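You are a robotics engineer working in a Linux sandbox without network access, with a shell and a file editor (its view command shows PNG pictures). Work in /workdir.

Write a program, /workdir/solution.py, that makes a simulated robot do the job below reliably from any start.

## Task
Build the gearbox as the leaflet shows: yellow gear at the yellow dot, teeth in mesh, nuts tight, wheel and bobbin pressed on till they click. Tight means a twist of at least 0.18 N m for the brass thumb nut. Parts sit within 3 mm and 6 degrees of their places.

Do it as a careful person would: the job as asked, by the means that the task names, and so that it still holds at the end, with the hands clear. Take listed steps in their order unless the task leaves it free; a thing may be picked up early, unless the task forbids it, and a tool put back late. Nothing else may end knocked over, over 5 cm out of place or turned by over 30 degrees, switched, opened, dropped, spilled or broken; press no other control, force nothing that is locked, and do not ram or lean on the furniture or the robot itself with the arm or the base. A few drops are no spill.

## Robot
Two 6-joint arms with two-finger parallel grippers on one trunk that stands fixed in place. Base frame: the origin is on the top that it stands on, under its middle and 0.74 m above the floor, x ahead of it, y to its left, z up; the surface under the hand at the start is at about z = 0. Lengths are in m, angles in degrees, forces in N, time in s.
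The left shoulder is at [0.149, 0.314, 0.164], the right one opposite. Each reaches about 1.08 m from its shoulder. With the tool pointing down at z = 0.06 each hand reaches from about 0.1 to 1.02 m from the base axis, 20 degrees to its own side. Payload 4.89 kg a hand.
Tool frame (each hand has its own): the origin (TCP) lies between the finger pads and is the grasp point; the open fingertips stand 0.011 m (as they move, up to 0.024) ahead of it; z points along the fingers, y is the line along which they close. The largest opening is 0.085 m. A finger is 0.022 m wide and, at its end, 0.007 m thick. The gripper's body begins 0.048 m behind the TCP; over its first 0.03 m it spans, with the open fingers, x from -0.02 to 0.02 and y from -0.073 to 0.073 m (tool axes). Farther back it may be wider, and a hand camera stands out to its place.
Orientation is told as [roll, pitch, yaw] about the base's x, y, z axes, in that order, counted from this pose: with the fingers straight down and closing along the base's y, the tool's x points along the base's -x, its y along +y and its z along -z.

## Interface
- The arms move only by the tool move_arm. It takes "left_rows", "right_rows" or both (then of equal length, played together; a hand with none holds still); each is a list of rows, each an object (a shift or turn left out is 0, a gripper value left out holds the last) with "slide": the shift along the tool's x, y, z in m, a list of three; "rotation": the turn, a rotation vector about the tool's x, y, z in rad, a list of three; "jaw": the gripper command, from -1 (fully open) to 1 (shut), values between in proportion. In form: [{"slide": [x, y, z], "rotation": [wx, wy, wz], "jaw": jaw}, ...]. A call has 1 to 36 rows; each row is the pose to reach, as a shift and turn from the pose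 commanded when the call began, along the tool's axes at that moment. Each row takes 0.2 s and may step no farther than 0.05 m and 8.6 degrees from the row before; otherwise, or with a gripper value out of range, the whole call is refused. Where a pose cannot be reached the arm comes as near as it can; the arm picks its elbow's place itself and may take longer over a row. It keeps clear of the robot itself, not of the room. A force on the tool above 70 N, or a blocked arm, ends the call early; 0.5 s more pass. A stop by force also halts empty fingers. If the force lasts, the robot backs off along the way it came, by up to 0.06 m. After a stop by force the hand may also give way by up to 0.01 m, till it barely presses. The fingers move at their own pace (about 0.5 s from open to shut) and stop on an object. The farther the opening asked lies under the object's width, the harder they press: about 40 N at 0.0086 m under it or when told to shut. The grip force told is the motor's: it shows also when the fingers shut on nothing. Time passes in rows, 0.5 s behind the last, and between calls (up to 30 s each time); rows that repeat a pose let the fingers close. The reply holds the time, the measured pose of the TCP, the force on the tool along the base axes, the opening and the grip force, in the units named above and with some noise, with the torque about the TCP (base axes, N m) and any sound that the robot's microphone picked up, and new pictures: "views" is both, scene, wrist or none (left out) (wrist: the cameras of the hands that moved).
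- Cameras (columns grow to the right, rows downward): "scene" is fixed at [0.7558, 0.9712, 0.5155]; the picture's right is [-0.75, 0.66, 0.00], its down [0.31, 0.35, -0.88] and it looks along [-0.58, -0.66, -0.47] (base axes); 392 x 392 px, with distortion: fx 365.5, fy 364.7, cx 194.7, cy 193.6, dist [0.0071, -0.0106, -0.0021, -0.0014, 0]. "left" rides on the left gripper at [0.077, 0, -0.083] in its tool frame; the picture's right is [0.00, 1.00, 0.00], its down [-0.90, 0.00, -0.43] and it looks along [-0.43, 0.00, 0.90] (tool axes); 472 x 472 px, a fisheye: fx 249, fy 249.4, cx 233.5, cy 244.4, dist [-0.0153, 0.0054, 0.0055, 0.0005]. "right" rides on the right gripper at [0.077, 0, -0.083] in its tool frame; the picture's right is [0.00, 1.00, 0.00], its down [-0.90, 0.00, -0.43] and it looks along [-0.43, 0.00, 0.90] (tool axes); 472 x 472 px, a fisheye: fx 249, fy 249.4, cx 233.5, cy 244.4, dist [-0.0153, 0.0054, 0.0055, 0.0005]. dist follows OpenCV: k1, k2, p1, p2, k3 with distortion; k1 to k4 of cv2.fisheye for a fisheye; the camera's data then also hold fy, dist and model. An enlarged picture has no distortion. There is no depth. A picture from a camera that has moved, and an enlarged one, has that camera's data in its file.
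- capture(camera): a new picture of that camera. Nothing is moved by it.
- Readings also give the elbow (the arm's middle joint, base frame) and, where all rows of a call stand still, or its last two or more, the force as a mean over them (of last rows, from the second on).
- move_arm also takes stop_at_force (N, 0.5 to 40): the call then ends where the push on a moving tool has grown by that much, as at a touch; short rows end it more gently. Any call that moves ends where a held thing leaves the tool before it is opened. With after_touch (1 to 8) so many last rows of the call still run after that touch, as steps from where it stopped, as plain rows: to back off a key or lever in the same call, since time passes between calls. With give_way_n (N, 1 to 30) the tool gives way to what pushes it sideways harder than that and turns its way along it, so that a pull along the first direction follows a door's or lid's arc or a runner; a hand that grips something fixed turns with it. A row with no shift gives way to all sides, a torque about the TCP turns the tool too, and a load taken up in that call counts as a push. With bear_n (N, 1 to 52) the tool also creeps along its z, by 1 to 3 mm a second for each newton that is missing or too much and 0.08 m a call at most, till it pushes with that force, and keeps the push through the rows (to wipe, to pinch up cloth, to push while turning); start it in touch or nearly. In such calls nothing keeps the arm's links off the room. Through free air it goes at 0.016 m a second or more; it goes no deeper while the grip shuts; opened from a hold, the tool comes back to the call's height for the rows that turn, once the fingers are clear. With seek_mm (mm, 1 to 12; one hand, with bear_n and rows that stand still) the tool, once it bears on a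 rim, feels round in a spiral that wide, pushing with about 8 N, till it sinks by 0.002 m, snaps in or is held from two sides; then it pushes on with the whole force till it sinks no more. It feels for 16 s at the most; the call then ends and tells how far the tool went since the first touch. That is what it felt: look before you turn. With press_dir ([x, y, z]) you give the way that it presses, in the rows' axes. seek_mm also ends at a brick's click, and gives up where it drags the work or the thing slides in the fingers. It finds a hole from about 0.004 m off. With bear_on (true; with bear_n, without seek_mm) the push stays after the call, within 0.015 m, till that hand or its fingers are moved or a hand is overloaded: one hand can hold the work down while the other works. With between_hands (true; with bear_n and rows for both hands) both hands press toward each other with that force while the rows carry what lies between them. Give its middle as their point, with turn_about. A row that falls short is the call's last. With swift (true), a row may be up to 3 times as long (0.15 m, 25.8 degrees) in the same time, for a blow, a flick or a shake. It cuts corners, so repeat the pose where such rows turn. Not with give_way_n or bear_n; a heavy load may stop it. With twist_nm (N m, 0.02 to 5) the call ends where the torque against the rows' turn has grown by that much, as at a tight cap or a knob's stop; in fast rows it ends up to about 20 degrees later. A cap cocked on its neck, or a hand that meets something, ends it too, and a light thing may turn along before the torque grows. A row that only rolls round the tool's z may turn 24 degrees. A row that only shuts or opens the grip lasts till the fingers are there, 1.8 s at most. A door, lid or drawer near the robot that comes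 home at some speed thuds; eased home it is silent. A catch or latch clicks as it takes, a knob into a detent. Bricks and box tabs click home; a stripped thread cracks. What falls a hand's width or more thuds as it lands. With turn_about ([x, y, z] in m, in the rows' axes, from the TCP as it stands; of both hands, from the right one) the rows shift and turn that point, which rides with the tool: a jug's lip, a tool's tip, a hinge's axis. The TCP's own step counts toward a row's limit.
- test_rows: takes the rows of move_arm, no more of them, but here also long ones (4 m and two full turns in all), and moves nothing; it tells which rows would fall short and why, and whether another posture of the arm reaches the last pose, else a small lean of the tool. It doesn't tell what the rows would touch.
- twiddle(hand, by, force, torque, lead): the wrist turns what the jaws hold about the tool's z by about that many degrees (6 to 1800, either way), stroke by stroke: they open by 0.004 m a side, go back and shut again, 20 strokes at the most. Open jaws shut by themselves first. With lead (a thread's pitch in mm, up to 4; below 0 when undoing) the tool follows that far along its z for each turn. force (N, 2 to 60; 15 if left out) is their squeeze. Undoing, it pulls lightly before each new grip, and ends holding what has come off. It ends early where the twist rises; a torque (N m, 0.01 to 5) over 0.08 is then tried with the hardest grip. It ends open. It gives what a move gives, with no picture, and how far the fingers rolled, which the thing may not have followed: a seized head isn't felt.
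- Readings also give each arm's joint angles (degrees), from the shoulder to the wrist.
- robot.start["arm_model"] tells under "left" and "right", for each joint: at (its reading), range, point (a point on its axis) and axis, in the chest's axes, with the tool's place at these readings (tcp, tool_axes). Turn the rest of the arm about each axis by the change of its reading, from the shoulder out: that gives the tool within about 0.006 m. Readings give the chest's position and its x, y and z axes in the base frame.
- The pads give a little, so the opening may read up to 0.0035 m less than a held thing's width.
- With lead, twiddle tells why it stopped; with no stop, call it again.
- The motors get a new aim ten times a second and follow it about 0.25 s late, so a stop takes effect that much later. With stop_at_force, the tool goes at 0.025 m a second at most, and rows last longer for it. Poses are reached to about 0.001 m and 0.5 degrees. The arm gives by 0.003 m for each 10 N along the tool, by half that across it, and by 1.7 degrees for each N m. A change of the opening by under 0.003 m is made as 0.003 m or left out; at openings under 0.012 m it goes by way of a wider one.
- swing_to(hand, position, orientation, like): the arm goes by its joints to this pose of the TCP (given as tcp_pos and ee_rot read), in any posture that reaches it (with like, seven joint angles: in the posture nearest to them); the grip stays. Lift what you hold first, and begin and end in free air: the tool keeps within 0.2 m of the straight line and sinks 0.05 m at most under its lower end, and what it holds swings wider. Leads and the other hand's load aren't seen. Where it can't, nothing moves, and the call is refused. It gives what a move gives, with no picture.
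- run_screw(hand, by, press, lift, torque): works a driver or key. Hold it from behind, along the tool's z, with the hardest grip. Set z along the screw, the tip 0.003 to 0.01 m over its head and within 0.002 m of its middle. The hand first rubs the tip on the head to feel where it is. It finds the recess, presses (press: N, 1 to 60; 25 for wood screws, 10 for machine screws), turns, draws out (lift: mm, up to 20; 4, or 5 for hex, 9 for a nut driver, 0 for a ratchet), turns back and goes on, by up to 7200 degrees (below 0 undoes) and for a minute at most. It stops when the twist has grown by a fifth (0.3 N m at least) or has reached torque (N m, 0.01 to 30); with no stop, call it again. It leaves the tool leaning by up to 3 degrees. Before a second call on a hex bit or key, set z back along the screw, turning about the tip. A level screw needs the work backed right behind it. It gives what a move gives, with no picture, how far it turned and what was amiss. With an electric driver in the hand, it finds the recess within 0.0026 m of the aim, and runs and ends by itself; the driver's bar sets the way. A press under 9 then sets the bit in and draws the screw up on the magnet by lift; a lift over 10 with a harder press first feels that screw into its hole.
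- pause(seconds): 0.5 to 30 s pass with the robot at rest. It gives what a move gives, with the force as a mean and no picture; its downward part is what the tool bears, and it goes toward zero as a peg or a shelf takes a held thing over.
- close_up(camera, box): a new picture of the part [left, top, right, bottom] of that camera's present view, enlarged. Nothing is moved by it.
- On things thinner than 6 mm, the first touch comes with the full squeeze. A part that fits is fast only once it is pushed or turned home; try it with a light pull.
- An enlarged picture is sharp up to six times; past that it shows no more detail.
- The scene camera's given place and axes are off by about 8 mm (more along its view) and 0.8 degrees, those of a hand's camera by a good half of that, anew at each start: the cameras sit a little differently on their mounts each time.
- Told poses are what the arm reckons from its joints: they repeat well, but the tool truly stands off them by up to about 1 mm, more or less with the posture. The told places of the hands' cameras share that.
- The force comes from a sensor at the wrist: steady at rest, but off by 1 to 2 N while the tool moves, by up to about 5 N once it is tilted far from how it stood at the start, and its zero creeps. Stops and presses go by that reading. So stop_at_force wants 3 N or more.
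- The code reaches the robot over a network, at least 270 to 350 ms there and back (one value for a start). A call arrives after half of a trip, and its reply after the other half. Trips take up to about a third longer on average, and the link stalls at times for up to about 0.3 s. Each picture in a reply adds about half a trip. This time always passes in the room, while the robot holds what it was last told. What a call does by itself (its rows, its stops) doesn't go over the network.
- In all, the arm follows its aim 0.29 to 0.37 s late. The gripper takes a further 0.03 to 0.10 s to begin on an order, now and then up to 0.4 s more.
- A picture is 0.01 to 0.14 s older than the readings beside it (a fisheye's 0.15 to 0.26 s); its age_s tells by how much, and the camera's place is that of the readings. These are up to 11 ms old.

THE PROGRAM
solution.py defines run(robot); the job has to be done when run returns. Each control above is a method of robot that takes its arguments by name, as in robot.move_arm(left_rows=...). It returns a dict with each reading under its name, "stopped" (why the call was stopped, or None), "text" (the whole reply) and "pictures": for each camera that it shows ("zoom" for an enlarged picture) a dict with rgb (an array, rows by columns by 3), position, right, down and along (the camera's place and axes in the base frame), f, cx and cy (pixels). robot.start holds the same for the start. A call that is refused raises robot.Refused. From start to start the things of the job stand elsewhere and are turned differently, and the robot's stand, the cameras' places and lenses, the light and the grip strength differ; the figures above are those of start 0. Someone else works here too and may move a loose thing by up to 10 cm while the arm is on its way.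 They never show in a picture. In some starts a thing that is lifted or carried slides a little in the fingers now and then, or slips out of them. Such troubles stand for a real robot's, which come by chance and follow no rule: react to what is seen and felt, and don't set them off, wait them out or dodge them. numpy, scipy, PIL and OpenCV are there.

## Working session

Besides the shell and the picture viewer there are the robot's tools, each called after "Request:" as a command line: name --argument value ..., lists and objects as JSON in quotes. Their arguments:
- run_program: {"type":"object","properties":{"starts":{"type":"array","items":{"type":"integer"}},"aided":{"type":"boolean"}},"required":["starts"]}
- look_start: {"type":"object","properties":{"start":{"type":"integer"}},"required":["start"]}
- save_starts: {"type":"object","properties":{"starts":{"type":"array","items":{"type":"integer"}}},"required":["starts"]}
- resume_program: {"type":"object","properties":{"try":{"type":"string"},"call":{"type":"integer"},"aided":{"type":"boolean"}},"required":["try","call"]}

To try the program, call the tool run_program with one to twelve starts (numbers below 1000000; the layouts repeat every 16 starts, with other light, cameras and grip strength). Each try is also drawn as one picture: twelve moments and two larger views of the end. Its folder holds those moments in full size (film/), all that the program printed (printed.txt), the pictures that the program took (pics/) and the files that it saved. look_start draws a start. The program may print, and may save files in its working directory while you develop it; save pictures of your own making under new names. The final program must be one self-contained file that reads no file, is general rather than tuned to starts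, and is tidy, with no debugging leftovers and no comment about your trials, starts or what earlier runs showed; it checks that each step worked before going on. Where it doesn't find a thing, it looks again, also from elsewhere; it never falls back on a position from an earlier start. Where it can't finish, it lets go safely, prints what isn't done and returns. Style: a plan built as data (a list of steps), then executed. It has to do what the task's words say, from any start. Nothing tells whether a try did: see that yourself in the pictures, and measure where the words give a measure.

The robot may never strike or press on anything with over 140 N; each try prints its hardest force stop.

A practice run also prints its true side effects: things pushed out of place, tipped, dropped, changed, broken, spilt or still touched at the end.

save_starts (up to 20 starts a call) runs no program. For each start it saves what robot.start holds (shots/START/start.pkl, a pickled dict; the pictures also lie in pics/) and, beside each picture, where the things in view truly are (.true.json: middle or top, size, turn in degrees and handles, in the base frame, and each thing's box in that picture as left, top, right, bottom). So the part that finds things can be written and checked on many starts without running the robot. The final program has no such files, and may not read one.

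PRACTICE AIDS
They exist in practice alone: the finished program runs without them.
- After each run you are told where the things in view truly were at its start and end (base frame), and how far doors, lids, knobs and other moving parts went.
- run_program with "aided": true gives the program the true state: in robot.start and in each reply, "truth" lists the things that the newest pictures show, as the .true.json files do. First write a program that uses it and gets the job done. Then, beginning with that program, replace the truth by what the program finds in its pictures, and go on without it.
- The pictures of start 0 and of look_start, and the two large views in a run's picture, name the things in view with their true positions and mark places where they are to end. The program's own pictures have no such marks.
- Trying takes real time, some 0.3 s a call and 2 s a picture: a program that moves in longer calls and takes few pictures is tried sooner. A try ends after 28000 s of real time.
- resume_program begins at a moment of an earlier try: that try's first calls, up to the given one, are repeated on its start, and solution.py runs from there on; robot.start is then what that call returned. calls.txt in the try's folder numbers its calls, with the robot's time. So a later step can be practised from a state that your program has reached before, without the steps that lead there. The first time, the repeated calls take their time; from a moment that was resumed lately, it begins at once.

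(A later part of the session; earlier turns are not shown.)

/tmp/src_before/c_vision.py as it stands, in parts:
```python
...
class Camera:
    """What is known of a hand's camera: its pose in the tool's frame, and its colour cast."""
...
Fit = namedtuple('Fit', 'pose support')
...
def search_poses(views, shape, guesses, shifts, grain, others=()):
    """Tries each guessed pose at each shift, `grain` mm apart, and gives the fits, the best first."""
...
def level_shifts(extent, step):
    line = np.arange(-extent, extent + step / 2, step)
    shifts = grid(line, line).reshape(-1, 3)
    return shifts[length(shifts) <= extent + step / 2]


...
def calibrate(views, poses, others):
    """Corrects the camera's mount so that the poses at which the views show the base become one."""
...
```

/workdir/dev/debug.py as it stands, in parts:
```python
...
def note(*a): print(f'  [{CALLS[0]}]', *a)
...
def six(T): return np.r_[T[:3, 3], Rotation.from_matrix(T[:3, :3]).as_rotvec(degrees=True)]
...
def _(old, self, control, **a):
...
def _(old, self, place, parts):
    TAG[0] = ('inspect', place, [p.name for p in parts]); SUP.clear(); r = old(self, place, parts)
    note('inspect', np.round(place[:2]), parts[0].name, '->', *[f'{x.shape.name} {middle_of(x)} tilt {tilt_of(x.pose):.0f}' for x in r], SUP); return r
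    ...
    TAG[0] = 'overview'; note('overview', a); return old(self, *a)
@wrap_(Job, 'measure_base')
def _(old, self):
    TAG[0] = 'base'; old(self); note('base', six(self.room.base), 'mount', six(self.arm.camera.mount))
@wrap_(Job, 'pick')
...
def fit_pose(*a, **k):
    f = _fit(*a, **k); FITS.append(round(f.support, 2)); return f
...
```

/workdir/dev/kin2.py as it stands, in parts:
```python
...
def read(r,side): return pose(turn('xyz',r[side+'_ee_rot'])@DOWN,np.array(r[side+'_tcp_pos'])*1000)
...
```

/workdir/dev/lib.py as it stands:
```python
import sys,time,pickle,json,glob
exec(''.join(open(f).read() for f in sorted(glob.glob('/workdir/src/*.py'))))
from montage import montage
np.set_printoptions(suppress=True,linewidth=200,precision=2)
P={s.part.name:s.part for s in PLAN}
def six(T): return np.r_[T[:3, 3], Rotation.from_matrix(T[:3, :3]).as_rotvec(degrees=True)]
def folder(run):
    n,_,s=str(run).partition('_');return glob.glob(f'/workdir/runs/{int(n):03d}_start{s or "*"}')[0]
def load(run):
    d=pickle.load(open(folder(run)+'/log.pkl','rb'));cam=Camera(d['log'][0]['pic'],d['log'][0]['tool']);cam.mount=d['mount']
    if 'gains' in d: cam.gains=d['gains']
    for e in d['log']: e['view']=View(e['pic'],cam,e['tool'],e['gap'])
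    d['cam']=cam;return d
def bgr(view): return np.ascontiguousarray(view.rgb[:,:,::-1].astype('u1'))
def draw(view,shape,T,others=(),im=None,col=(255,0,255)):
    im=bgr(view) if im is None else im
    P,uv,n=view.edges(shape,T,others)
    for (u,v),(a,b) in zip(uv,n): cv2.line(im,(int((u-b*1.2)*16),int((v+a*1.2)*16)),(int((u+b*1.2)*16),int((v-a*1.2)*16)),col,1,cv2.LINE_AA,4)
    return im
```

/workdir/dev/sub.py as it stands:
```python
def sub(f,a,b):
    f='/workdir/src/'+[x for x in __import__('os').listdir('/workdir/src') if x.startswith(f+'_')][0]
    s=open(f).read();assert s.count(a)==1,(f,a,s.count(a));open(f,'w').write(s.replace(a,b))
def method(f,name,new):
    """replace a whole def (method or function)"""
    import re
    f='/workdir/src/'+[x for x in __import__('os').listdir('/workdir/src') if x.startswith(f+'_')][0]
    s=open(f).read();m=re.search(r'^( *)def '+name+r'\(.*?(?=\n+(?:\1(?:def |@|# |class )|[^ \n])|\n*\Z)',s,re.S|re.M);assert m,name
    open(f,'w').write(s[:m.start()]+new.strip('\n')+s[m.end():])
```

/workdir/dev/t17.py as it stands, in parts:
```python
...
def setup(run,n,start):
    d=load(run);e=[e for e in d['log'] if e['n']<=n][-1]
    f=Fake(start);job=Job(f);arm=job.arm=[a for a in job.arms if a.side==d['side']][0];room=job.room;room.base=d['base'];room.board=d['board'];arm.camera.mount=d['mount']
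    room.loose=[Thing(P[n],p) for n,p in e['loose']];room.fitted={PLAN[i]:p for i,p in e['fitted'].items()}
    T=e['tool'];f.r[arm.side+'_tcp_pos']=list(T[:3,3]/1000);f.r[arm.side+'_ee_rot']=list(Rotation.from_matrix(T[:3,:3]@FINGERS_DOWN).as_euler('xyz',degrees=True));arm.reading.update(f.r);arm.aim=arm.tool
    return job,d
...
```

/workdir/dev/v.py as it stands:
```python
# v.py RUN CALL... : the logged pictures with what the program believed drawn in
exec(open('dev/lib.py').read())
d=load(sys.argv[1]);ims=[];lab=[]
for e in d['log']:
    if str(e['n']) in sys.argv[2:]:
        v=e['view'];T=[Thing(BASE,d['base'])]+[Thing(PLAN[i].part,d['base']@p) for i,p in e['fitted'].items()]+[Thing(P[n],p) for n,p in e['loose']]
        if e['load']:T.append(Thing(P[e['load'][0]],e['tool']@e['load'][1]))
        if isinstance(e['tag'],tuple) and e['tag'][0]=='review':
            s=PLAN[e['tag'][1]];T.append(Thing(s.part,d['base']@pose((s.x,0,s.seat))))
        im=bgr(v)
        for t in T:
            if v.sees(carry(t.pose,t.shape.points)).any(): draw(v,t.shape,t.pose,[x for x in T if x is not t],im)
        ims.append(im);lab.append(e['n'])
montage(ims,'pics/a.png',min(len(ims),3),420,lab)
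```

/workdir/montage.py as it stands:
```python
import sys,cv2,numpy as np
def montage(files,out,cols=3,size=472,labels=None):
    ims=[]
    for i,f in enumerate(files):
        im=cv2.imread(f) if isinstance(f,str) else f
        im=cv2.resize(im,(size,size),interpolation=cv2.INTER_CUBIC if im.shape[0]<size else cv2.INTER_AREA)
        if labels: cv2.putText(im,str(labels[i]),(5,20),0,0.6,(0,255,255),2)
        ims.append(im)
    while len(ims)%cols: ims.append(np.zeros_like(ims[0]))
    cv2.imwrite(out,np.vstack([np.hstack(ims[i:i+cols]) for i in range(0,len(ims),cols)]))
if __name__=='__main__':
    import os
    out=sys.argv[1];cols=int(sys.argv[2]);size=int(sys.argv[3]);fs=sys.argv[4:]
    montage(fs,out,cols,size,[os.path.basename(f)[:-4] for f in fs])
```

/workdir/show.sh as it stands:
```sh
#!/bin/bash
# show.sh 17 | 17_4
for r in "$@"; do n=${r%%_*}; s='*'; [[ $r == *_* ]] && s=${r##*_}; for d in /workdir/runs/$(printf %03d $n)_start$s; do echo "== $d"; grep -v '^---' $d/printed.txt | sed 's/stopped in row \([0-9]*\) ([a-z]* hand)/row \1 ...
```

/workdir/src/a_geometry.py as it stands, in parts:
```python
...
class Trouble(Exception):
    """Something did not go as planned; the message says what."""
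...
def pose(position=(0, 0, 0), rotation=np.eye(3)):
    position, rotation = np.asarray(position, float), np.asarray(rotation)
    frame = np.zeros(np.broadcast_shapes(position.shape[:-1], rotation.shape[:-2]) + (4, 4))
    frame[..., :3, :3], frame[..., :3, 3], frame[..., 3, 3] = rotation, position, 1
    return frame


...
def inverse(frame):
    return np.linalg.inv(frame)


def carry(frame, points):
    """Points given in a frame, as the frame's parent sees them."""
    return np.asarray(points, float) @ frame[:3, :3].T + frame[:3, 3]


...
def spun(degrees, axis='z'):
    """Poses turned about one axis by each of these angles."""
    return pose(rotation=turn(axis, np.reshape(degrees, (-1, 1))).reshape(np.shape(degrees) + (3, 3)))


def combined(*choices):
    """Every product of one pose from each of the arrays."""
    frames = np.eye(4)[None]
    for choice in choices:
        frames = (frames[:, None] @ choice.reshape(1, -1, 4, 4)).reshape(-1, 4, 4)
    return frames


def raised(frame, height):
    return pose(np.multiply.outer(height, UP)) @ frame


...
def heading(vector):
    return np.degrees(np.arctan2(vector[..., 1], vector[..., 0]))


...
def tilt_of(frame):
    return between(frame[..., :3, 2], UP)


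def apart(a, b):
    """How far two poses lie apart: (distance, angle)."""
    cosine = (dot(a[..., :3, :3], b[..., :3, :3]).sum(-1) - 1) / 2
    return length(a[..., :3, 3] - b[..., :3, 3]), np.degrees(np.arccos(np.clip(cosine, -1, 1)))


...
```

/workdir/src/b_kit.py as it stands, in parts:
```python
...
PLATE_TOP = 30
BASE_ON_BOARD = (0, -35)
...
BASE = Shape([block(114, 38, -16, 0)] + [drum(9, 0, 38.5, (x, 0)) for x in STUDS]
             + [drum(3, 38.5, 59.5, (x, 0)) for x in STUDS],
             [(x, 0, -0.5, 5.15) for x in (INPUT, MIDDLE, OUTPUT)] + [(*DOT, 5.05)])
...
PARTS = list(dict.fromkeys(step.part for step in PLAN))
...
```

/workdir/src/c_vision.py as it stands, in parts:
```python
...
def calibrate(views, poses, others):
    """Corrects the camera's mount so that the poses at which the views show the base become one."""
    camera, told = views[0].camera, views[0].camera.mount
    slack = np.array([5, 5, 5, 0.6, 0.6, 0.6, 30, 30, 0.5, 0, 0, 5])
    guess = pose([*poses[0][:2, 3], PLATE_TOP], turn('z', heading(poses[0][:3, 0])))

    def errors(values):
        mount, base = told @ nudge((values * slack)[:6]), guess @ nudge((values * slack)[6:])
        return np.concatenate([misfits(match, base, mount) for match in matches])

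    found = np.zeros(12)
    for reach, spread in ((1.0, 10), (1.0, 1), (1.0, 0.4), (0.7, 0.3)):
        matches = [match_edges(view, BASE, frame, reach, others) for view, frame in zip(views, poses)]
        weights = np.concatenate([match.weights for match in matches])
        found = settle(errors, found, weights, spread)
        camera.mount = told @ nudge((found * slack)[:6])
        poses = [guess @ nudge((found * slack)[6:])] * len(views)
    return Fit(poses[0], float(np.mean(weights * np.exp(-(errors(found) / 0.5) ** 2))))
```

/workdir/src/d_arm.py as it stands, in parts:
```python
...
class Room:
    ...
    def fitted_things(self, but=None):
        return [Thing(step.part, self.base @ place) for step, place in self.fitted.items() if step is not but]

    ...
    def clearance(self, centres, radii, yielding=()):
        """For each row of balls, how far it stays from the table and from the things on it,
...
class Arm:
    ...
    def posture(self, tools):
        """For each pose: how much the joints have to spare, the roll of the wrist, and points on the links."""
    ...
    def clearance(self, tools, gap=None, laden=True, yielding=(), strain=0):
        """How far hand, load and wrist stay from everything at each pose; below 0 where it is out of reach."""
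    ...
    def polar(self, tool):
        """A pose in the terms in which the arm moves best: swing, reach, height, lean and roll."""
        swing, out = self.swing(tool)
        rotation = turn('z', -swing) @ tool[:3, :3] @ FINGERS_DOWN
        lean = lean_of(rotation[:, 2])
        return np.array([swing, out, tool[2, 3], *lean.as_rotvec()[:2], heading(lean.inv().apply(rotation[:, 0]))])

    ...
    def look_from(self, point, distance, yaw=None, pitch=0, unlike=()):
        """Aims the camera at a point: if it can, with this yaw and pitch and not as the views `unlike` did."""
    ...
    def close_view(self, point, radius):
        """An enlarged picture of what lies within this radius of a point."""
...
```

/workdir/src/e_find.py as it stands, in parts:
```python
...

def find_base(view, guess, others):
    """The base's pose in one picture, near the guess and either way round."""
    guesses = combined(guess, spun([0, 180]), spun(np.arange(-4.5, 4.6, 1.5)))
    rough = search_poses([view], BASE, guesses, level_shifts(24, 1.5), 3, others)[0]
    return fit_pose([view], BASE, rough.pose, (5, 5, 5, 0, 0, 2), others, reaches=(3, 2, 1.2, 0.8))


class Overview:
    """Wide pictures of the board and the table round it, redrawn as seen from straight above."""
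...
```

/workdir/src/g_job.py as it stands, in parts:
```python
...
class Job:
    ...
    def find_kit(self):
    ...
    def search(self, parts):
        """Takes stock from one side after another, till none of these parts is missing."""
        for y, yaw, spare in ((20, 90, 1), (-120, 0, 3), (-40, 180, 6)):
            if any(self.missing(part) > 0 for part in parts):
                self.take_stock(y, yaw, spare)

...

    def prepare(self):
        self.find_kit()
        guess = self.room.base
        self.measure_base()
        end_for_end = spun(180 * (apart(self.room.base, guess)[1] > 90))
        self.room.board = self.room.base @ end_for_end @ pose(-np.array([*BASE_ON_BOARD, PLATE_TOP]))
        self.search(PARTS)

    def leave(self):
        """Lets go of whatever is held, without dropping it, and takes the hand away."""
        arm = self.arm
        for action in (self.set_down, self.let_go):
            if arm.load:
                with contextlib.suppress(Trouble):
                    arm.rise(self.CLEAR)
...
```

View /workdir/pics/a.png

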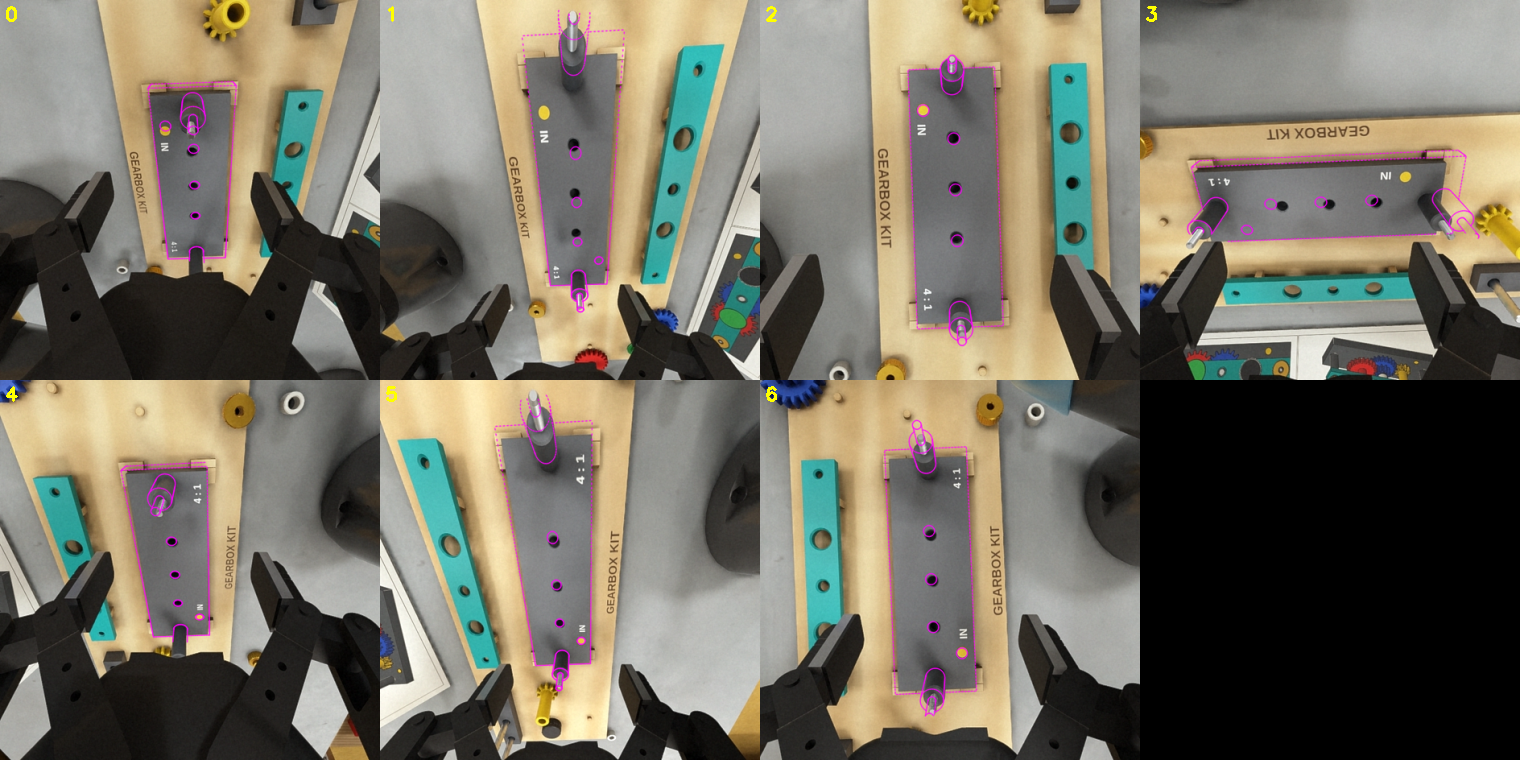

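```bash
cd /workdir; cat > /tmp/e.py <<'E'
exec(open('/workdir/dev/sub.py').read())
method('e','find_base','''
def find_base(view, guess, others):
    """The base's pose in one picture: near the guess, either way round, and as high as it seems from there."""
    guesses = combined(raised(guess, np.arange(-20, 21, 5)), spun([0, 180]), spun(np.arange(-4.5, 4.6, 1.5)))
    fits = [fit_pose([view], BASE, rough.pose, (5, 5, 5, 0.5, 0.5, 2), others, reaches=(3, 2, 1.2, 0.8))
            for rough in search_poses([view], BASE, guesses, level_shifts(32, 1.5), 3, others)[:3]]
    return max(fits, key=lambda fit: fit.support)
''')
sub('c','slack = np.array([5, 5, 5, 0.6','slack = np.array([5, 5, 9, 0.6')
method('g','measure_base','''
    def measure_base(self, turned):
        """Looks at the base from all round, which gives both its pose and that of the camera on its mount."""
        guess, others, views, fits = self.room.base, self.room.fitted_things(), [], []
        for x, yaw, pitch, distance in ((-70, 0, 0, 200), (70, 0, 0, 200), (0, 0, 25, 300), (0, 90, 0, 250),
                                        (70, 180, 0, 200), (-70, 180, 0, 200), (0, 180, 25, 220)):
            with contextlib.suppress(Trouble):
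                self.arm.look_from(carry(guess, (x, 0, 0)), distance, heading(guess[:3, 0]) + yaw + turned, pitch)
                view = self.arm.close_view(carry(guess, (x / 2, 0, 0)), 150)
                fit = find_base(view, guess, others)
                if fit.support > 0.27:
                    views.append(view)
                    fits.append(fit)
        alike = [[k for k, other in enumerate(fits) if apart(other.pose, fit.pose)[1] < 5] for fit in fits]
        chosen = max(alike, key=len, default=[])
        if len(chosen) < 3:
            return Fit(guess, 0.0)
        return calibrate([views[k] for k in chosen], [fits[k].pose for k in chosen], others)
''')
method('g','prepare','''
    def prepare(self):
        self.find_kit()
        for turned in (0, 30, -30):
            base = self.measure_base(turned)
            if base.support > 0.28:
                break
        else:
            raise Trouble('the base was not found')
        end_for_end = spun(180 * (apart(base.pose, self.room.base)[1] > 90))
        self.room.base = base.pose
        self.room.board = base.pose @ end_for_end @ pose(-np.array([*BASE_ON_BOARD, PLATE_TOP]))
        self.search(PARTS)
''')
s=open('/workdir/dev/debug.py').read()
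s=s.replace("""def _(old, self):
    TAG[0] = 'base'; old(self); note('base', six(self.room.base), 'mount', six(self.arm.camera.mount))""","""def _(old, self, t):
    TAG[0] = 'base'; f = old(self, t); note('base', six(f.pose), 'mount', six(self.arm.camera.mount), round(f.support, 2)); return f""")
open('/workdir/dev/debug.py','w').write(s)
E
python3 /tmp/e.py; cat > dev/t30.py <<'E'
exec(open('dev/lib.py').read())
for run in sys.argv[1:]:
    d=load(run);E=[e for e in d['log'] if e['tag']=='base'];cam=d['cam'];final=cam.mount;cam.mount=Camera(E[0]['pic'],E[0]['tool']).mount;told=cam.mount
    g=pose((4,-6,0))@d['base']@spun(1.5) if run!='22_65' else d['base']
    t=time.time();F=[find_base(e['view'],g,[]) for e in E];print(run,[(round(f.support,2),round(f.pose[2,3]),round(heading(f.pose[:3,0]))) for f in F],round(time.time()-t))
    c=calibrate([e['view'] for e in E],[f.pose for f in F],[]);print('   ',six(c.pose)[[0,1,2,5]],round(c.support,2),six(inverse(told)@cam.mount),'was',six(inverse(told)@final),flush=True)
E
python3 dev/t30.py 22_65 22_69 22_76 21_57 19_25
```

```text
22_65 [(0.62, 20, -135), (0.54, 19, -135), (0.59, 17, -135), (0.71, 20, -135), (0.31, 21, -135), (0.41, 18, -135), (0.6, 17, -135)] 7
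    [ 283.32  297.29   29.91 -134.87] 0.55 [  3.85  -1.48 -13.01   0.47   0.37  -0.39] was [-1.97 -0.86 -0.67 -0.12  0.03  0.04]
22_69 [(0.56, 20, -45), (0.56, 19, -45), (0.61, 20, -45), (0.55, 19, -45), (0.52, 20, -45), (0.52, 19, -45), (0.58, 20, -45)] 7
    [ 268.08 -282.5    29.9   -44.78] 0.51 [  1.43   3.59 -10.03   0.14  -0.1   -0.08] was [ 1.11  3.74 -9.91  0.16 -0.04  0.21]
22_76 [(0.3, 36, -45), (0.48, 31, -45), (0.62, 31, -45), (0.62, 29, -45), (0.62, 28, -44), (0.61, 29, -45), (0.64, 30, -45)] 7
    [ 267.88 -282.71   30.13  -44.77] 0.58 [ 0.47  3.26  0.69 -0.49 -0.37  0.1 ] was [ 0.48  3.25  0.68 -0.49 -0.38  0.1 ]
21_57 [(0.64, 30, -135), (0.63, 29, -135), (0.64, 28, -135), (0.67, 29, -135), (0.36, 30, -135), (0.58, 29, -135), (0.6, 28, -136)] 7
    [ 282.75  297.29   30.49 -135.08] 0.56 [ 2.33 -2.33 -2.71  0.31 -0.09 -0.35] was [ 2.31 -2.35 -2.69  0.31 -0.09 -0.35]
19_25 [(0.56, 28, -135), (0.61, 29, -135), (0.64, 29, -135), (0.57, 29, -135), (0.54, 28, -135), (0.54, 29, -135), (0.55, 29, -135)] 7
    [ 282.75  296.94   29.81 -135.05] 0.56 [-3.83 -0.37 -0.89 -0.25  0.12  0.2 ] was [-3.83 -0.35 -0.88 -0.25  0.12  0.19]
```

```bash
cd /workdir; cat dev/t14.py | tail -22; for r in 22_74 22_67; do ./show.sh $r | grep -A9 "^spacer on the blue gear (snap" | cut -c1-200;  ./show.sh $r | grep "inspect.*white spacer" | head -2; done
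```

```text
exec(open('dev/lib.py').read())
def room_of(d,loose=()):
    r=Room();r.board=d['board'];r.base=d['base']
    for y in (420,-420): r.fixed.append(Thing(COLUMN,pose((60,y,164))))
    r.loose=[Thing(P[n],p) for n,p in loose];return r
def overviews(d):
    es=[e for e in d['log'] if e['tag']=='overview'];return [es[i:i+5] for i in range(0,len(es),5)]
if __name__=='__main__':
  rows=[]
  for run in ('17_13','17_2','17_4'):
    d=load(run);es=overviews(d)[0]
    last=[e for e in d['log'] if e['tag']!='overview' and not e['fitted']][-1]
    room=room_of(d);d['cam'].gains[:]=1
    o=Overview([e['view'] for e in es],room);print(d['cam'].gains)
    o.leave_out([Thing(P[n],p) for n,p in last['loose'] if 'spacer' not in n])
    bl=lambda i:cv2.GaussianBlur(i.astype('f4'),(0,0),3)
    W=sum(o.weights)+1e-3
    best=np.argmax(o.weights,0)
    avg=np.take_along_axis(np.array(o.maps),best[None,...,None],0)[0]*(W>0.01)[...,None]
    s=sum(bl(o.marks(r,'white')*w) for r,w in zip(o.maps,o.weights))/(sum(bl(w) for w in o.weights)+.2)
    rows.append(np.hstack([np.clip(avg,0,255)[::-1,:,::-1].astype('u1'),cv2.cvtColor(np.clip(s*500,0,255).astype('u1')[::-1],cv2.COLOR_GRAY2BGR)]))
  cv2.imwrite('pics/a.png',np.vstack(rows))
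spacer on the blue gear (snap 168, t 380)
spacer on the blue gear: the fingers met something on their way to the white spacer
 [178] inspect [ 59. -157.] white spacer -> white spacer [ 58.7 -156.7 19.9] tilt 0 [0.81]
spacer on the blue gear: the fingers met something on their way to the white spacer
 [188] inspect [ 59. -157.] white spacer -> white spacer [ 58.5 -156.5 19.9] tilt 0 [0.92]
 [194] picked white spacer slant 0 tool 0 middle [ 0.4 -0.2 20.1] gap 17.0
 [197] in hand: tool 0 lean 0 shift [0.2 0.6 0.2] turn [ 0. -0.2 -0. ] [0.65, 0.66, 0.66]
 [199] lowered [0.3 0.1 0. ]
 [202] sight [ 0.1 -0.2 0.1] spin 0 support 0.94
bridge bar on the posts (snap 202, t 446)
 [73] inspect [ 58. -159.] white spacer -> white spacer [ 58.8 -156.6 20. ] tilt 0 [0.85]
 [77] inspect [ 399. -387.] white spacer -> white spacer [ 399.2 -385.7 20.1] tilt 0 [0.84]
spacer on the blue gear (snap 181, t 387)
spacer on the blue gear: the fingers met something on their way to the white spacer
 [191] inspect [ 63. -160.] white spacer -> white spacer [ 62.7 -160.3 19.9] tilt 0 [0.91]
spacer on the blue gear: the fingers met something on their way to the white spacer
 [201] inspect [ 63. -160.] white spacer -> white spacer [ 62.6 -160.4 20. ] tilt 0 [0.89]
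 [207] picked white spacer slant 0 tool 0 middle [ 0.1 -0. 20.9] gap 17.9
 [210] in hand: tool 0 lean 1 shift [-0.2 0.2 0.2] turn [-0. -0.5 0. ] [0.77, 0.78, 0.79]
 [212] lowered [ 0.2 0.6 -0.3]
 [215] sight [-0.1 0.6 0.5] spin 0 support 0.91
bridge bar on the posts (snap 215, t 453)
 [74] inspect [ 288. -478.] white spacer -> white spacer [ 289.9 -475.6 6.1] tilt 0 [0.86]
 [78] inspect [ 60. -163.] white spacer -> white spacer [ 62.8 -160.4 20.8] tilt 0 [0.89]
```

```bash
cd /workdir; cat > dev/t31.py <<'E'
exec(open('dev/t17.py').read().split("if __name__=='__main__':\n  for a")[0])
for run,st,lo,hi in (('22_74',10,168,195),('22_67',3,181,208)):
    d=load(run)
    for e in d['log']:
        if e['tag']=='pick' and lo<e['n']<hi:
            job,_=setup(run,e['n'],st);arm=job.arm;T=e['tool'];G=raised(T,np.array([0,-15,-28]))
            print(run,e['n'],T[:3,3],'yaw',heading(-T[:3,0]).round(),'tilt',180-tilt_of(T),'spare',arm.posture(G)[0],'roll',arm.posture(G)[1][0].round(),'clear',arm.clearance(G,31),arm.polar(T)[:2])
E
python3 dev/t31.py; sed -n 168,176p runs/022_start74/calls.txt | tr '\n' ';';  sed -n 181,189p runs/022_start67/calls.txt | tr '\n' ';'; rm -f pics/a.png; python3 dev/v.py 22_74 170 180 190
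```

```text
22_74 170 [  58.9 -156.4   67.2] yaw 180.0 tilt 0.4472128689413921 spare [24.61 21.34 12.34] roll 120.0 clear [29.75 14.75  1.75] [ 60.07 228.86]
22_74 180 [  58.7 -156.5   68.2] yaw 135.0 tilt 0.36055462063009713 spare [24.01 19.77 10.66] roll 75.0 clear [30.82 15.82  2.82] [ 59.99 226.44]
22_74 190 [  58.1 -156.3   68.2] yaw 90.0 tilt 0.10000000000019327 spare [24.09 20.4  11.31] roll 30.0 clear [30.9 15.9  2.9] [ 59.95 227.01]
22_67 183 [  62.8 -160.4   68.4] yaw 180.0 tilt 0.1414213203376562 spare [22.75 17.09  7.79] roll 122.0 clear [30.72 15.72  2.72] [ 58.17 221.75]
22_67 193 [  63. -160.   68.] yaw 135.0 tilt 0.22360670692927442 spare [23.23 18.49  9.26] roll 77.0 clear [30.28 15.28  2.28] [ 58.38 223.76]
22_67 203 [  62.3 -160.1   67.9] yaw 90.0 tilt 0.14142132033506982 spare [22.92 16.97  7.69] roll 32.0 clear [30.22 15.22  2.22] [ 58.32 222.1 ]
168 380.6 s close_up;169 384.2 s move_arm;170 384.5 s close_up;171 387.4 s move_arm;172 388.7 s move_arm;173 390.1 s move_arm;174 392.4 s move_arm;175 394.1 s move_arm;176 394.4 s close_up;181 387.2 s close_up;182 390.6 s move_arm;183 391.0 s close_up;184 393.9 s move_arm;185 395.2 s move_arm;186 396.6 s move_arm;187 398.9 s move_arm;188 400.8 s move_arm;189 401.1 s close_up;
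```

View /workdir/pics/a.png

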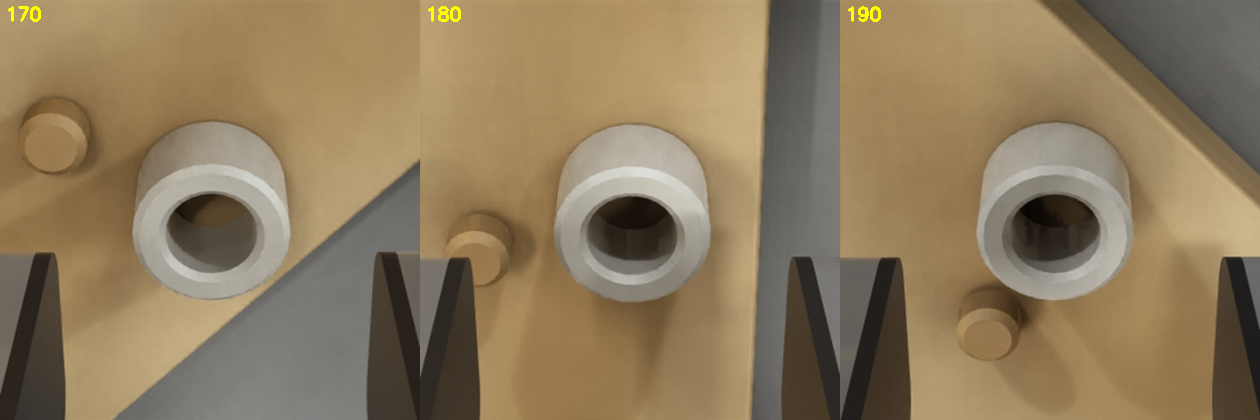

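```bash
cd /workdir && ls && wc -l src/* && cat build.sh && ls dev && cat dev/t14.py
```

```text
__pycache__
brief.sh
build.sh
dev
lay.py
montage.py
pics
runs
shots
show.sh
solution.py
src
start0
  254 src/a_geometry.py
  137 src/b_kit.py
  274 src/c_vision.py
  342 src/d_arm.py
  135 src/e_find.py
   55 src/f_grip.py
  475 src/g_job.py
 1672 total
#!/bin/bash
# build.sh -> the final program;  build.sh x1 [run call] -> with dev/debug.py and dev/x1.py (and the state of a snapshot)
cd /workdir
if [ -z "$1" ]; then cat src/*.py > solution.py; else cat src/*.py dev/debug.py dev/$1.py > solution.py; fi
if [ -n "$2" ]; then python3 - <<P >> solution.py
import pickle,glob,json
n,_,st='$2'.partition('_');f=glob.glob('runs/%03d_start%s'%(int(n),st or '*'))[0];s=pickle.load(open(f+'/snaps.pkl','rb'))[$3]
print('STATE =',s)
P
fi
python3 -m py_compile solution.py && wc -l solution.py
base0.py
cal1.py
cal2.py
cmp.py
debug.py
e1.py
e2.py
e3.py
e4.py
fake.py
kin.py
kin2.py
lib.py
m13.npy
m3.py
m4.py
m5.py
m6.py
m7.py
meas.py
sub.py
t1.py
t10.py
t11.py
t12.py
t13.py
t14.py
t15.py
t16.py
t17.py
t18.py
t19.py
t2.py
t20.py
t21.py
t22.py
t23.py
t24.py
t25.py
t26.py
t27.py
t28.py
t29.py
t3.py
t30.py
t31.py
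t4.py
t5.py
t6.py
t7.py
t8.py
t9.py
v.py
x0.py
x1.py
x2.py
x3.py
x4.py
x5.py
x6.py
exec(open('dev/lib.py').read())
def room_of(d,loose=()):
    r=Room();r.board=d['board'];r.base=d['base']
    for y in (420,-420): r.fixed.append(Thing(COLUMN,pose((60,y,164))))
    r.loose=[Thing(P[n],p) for n,p in loose];return r
def overviews(d):
    es=[e for e in d['log'] if e['tag']=='overview'];return [es[i:i+5] for i in range(0,len(es),5)]
if __name__=='__main__':
  rows=[]
  for run in ('17_13','17_2','17_4'):
    d=load(run);es=overviews(d)[0]
    last=[e for e in d['log'] if e['tag']!='overview' and not e['fitted']][-1]
    room=room_of(d);d['cam'].gains[:]=1
    o=Overview([e['view'] for e in es],room);print(d['cam'].gains)
    o.leave_out([Thing(P[n],p) for n,p in last['loose'] if 'spacer' not in n])
    bl=lambda i:cv2.GaussianBlur(i.astype('f4'),(0,0),3)
    W=sum(o.weights)+1e-3
    best=np.argmax(o.weights,0)
    avg=np.take_along_axis(np.array(o.maps),best[None,...,None],0)[0]*(W>0.01)[...,None]
    s=sum(bl(o.marks(r,'white')*w) for r,w in zip(o.maps,o.weights))/(sum(bl(w) for w in o.weights)+.2)
    rows.append(np.hstack([np.clip(avg,0,255)[::-1,:,::-1].astype('u1'),cv2.cvtColor(np.clip(s*500,0,255).astype('u1')[::-1],cv2.COLOR_GRAY2BGR)]))
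  cv2.imwrite('pics/a.png',np.vstack(rows))
```

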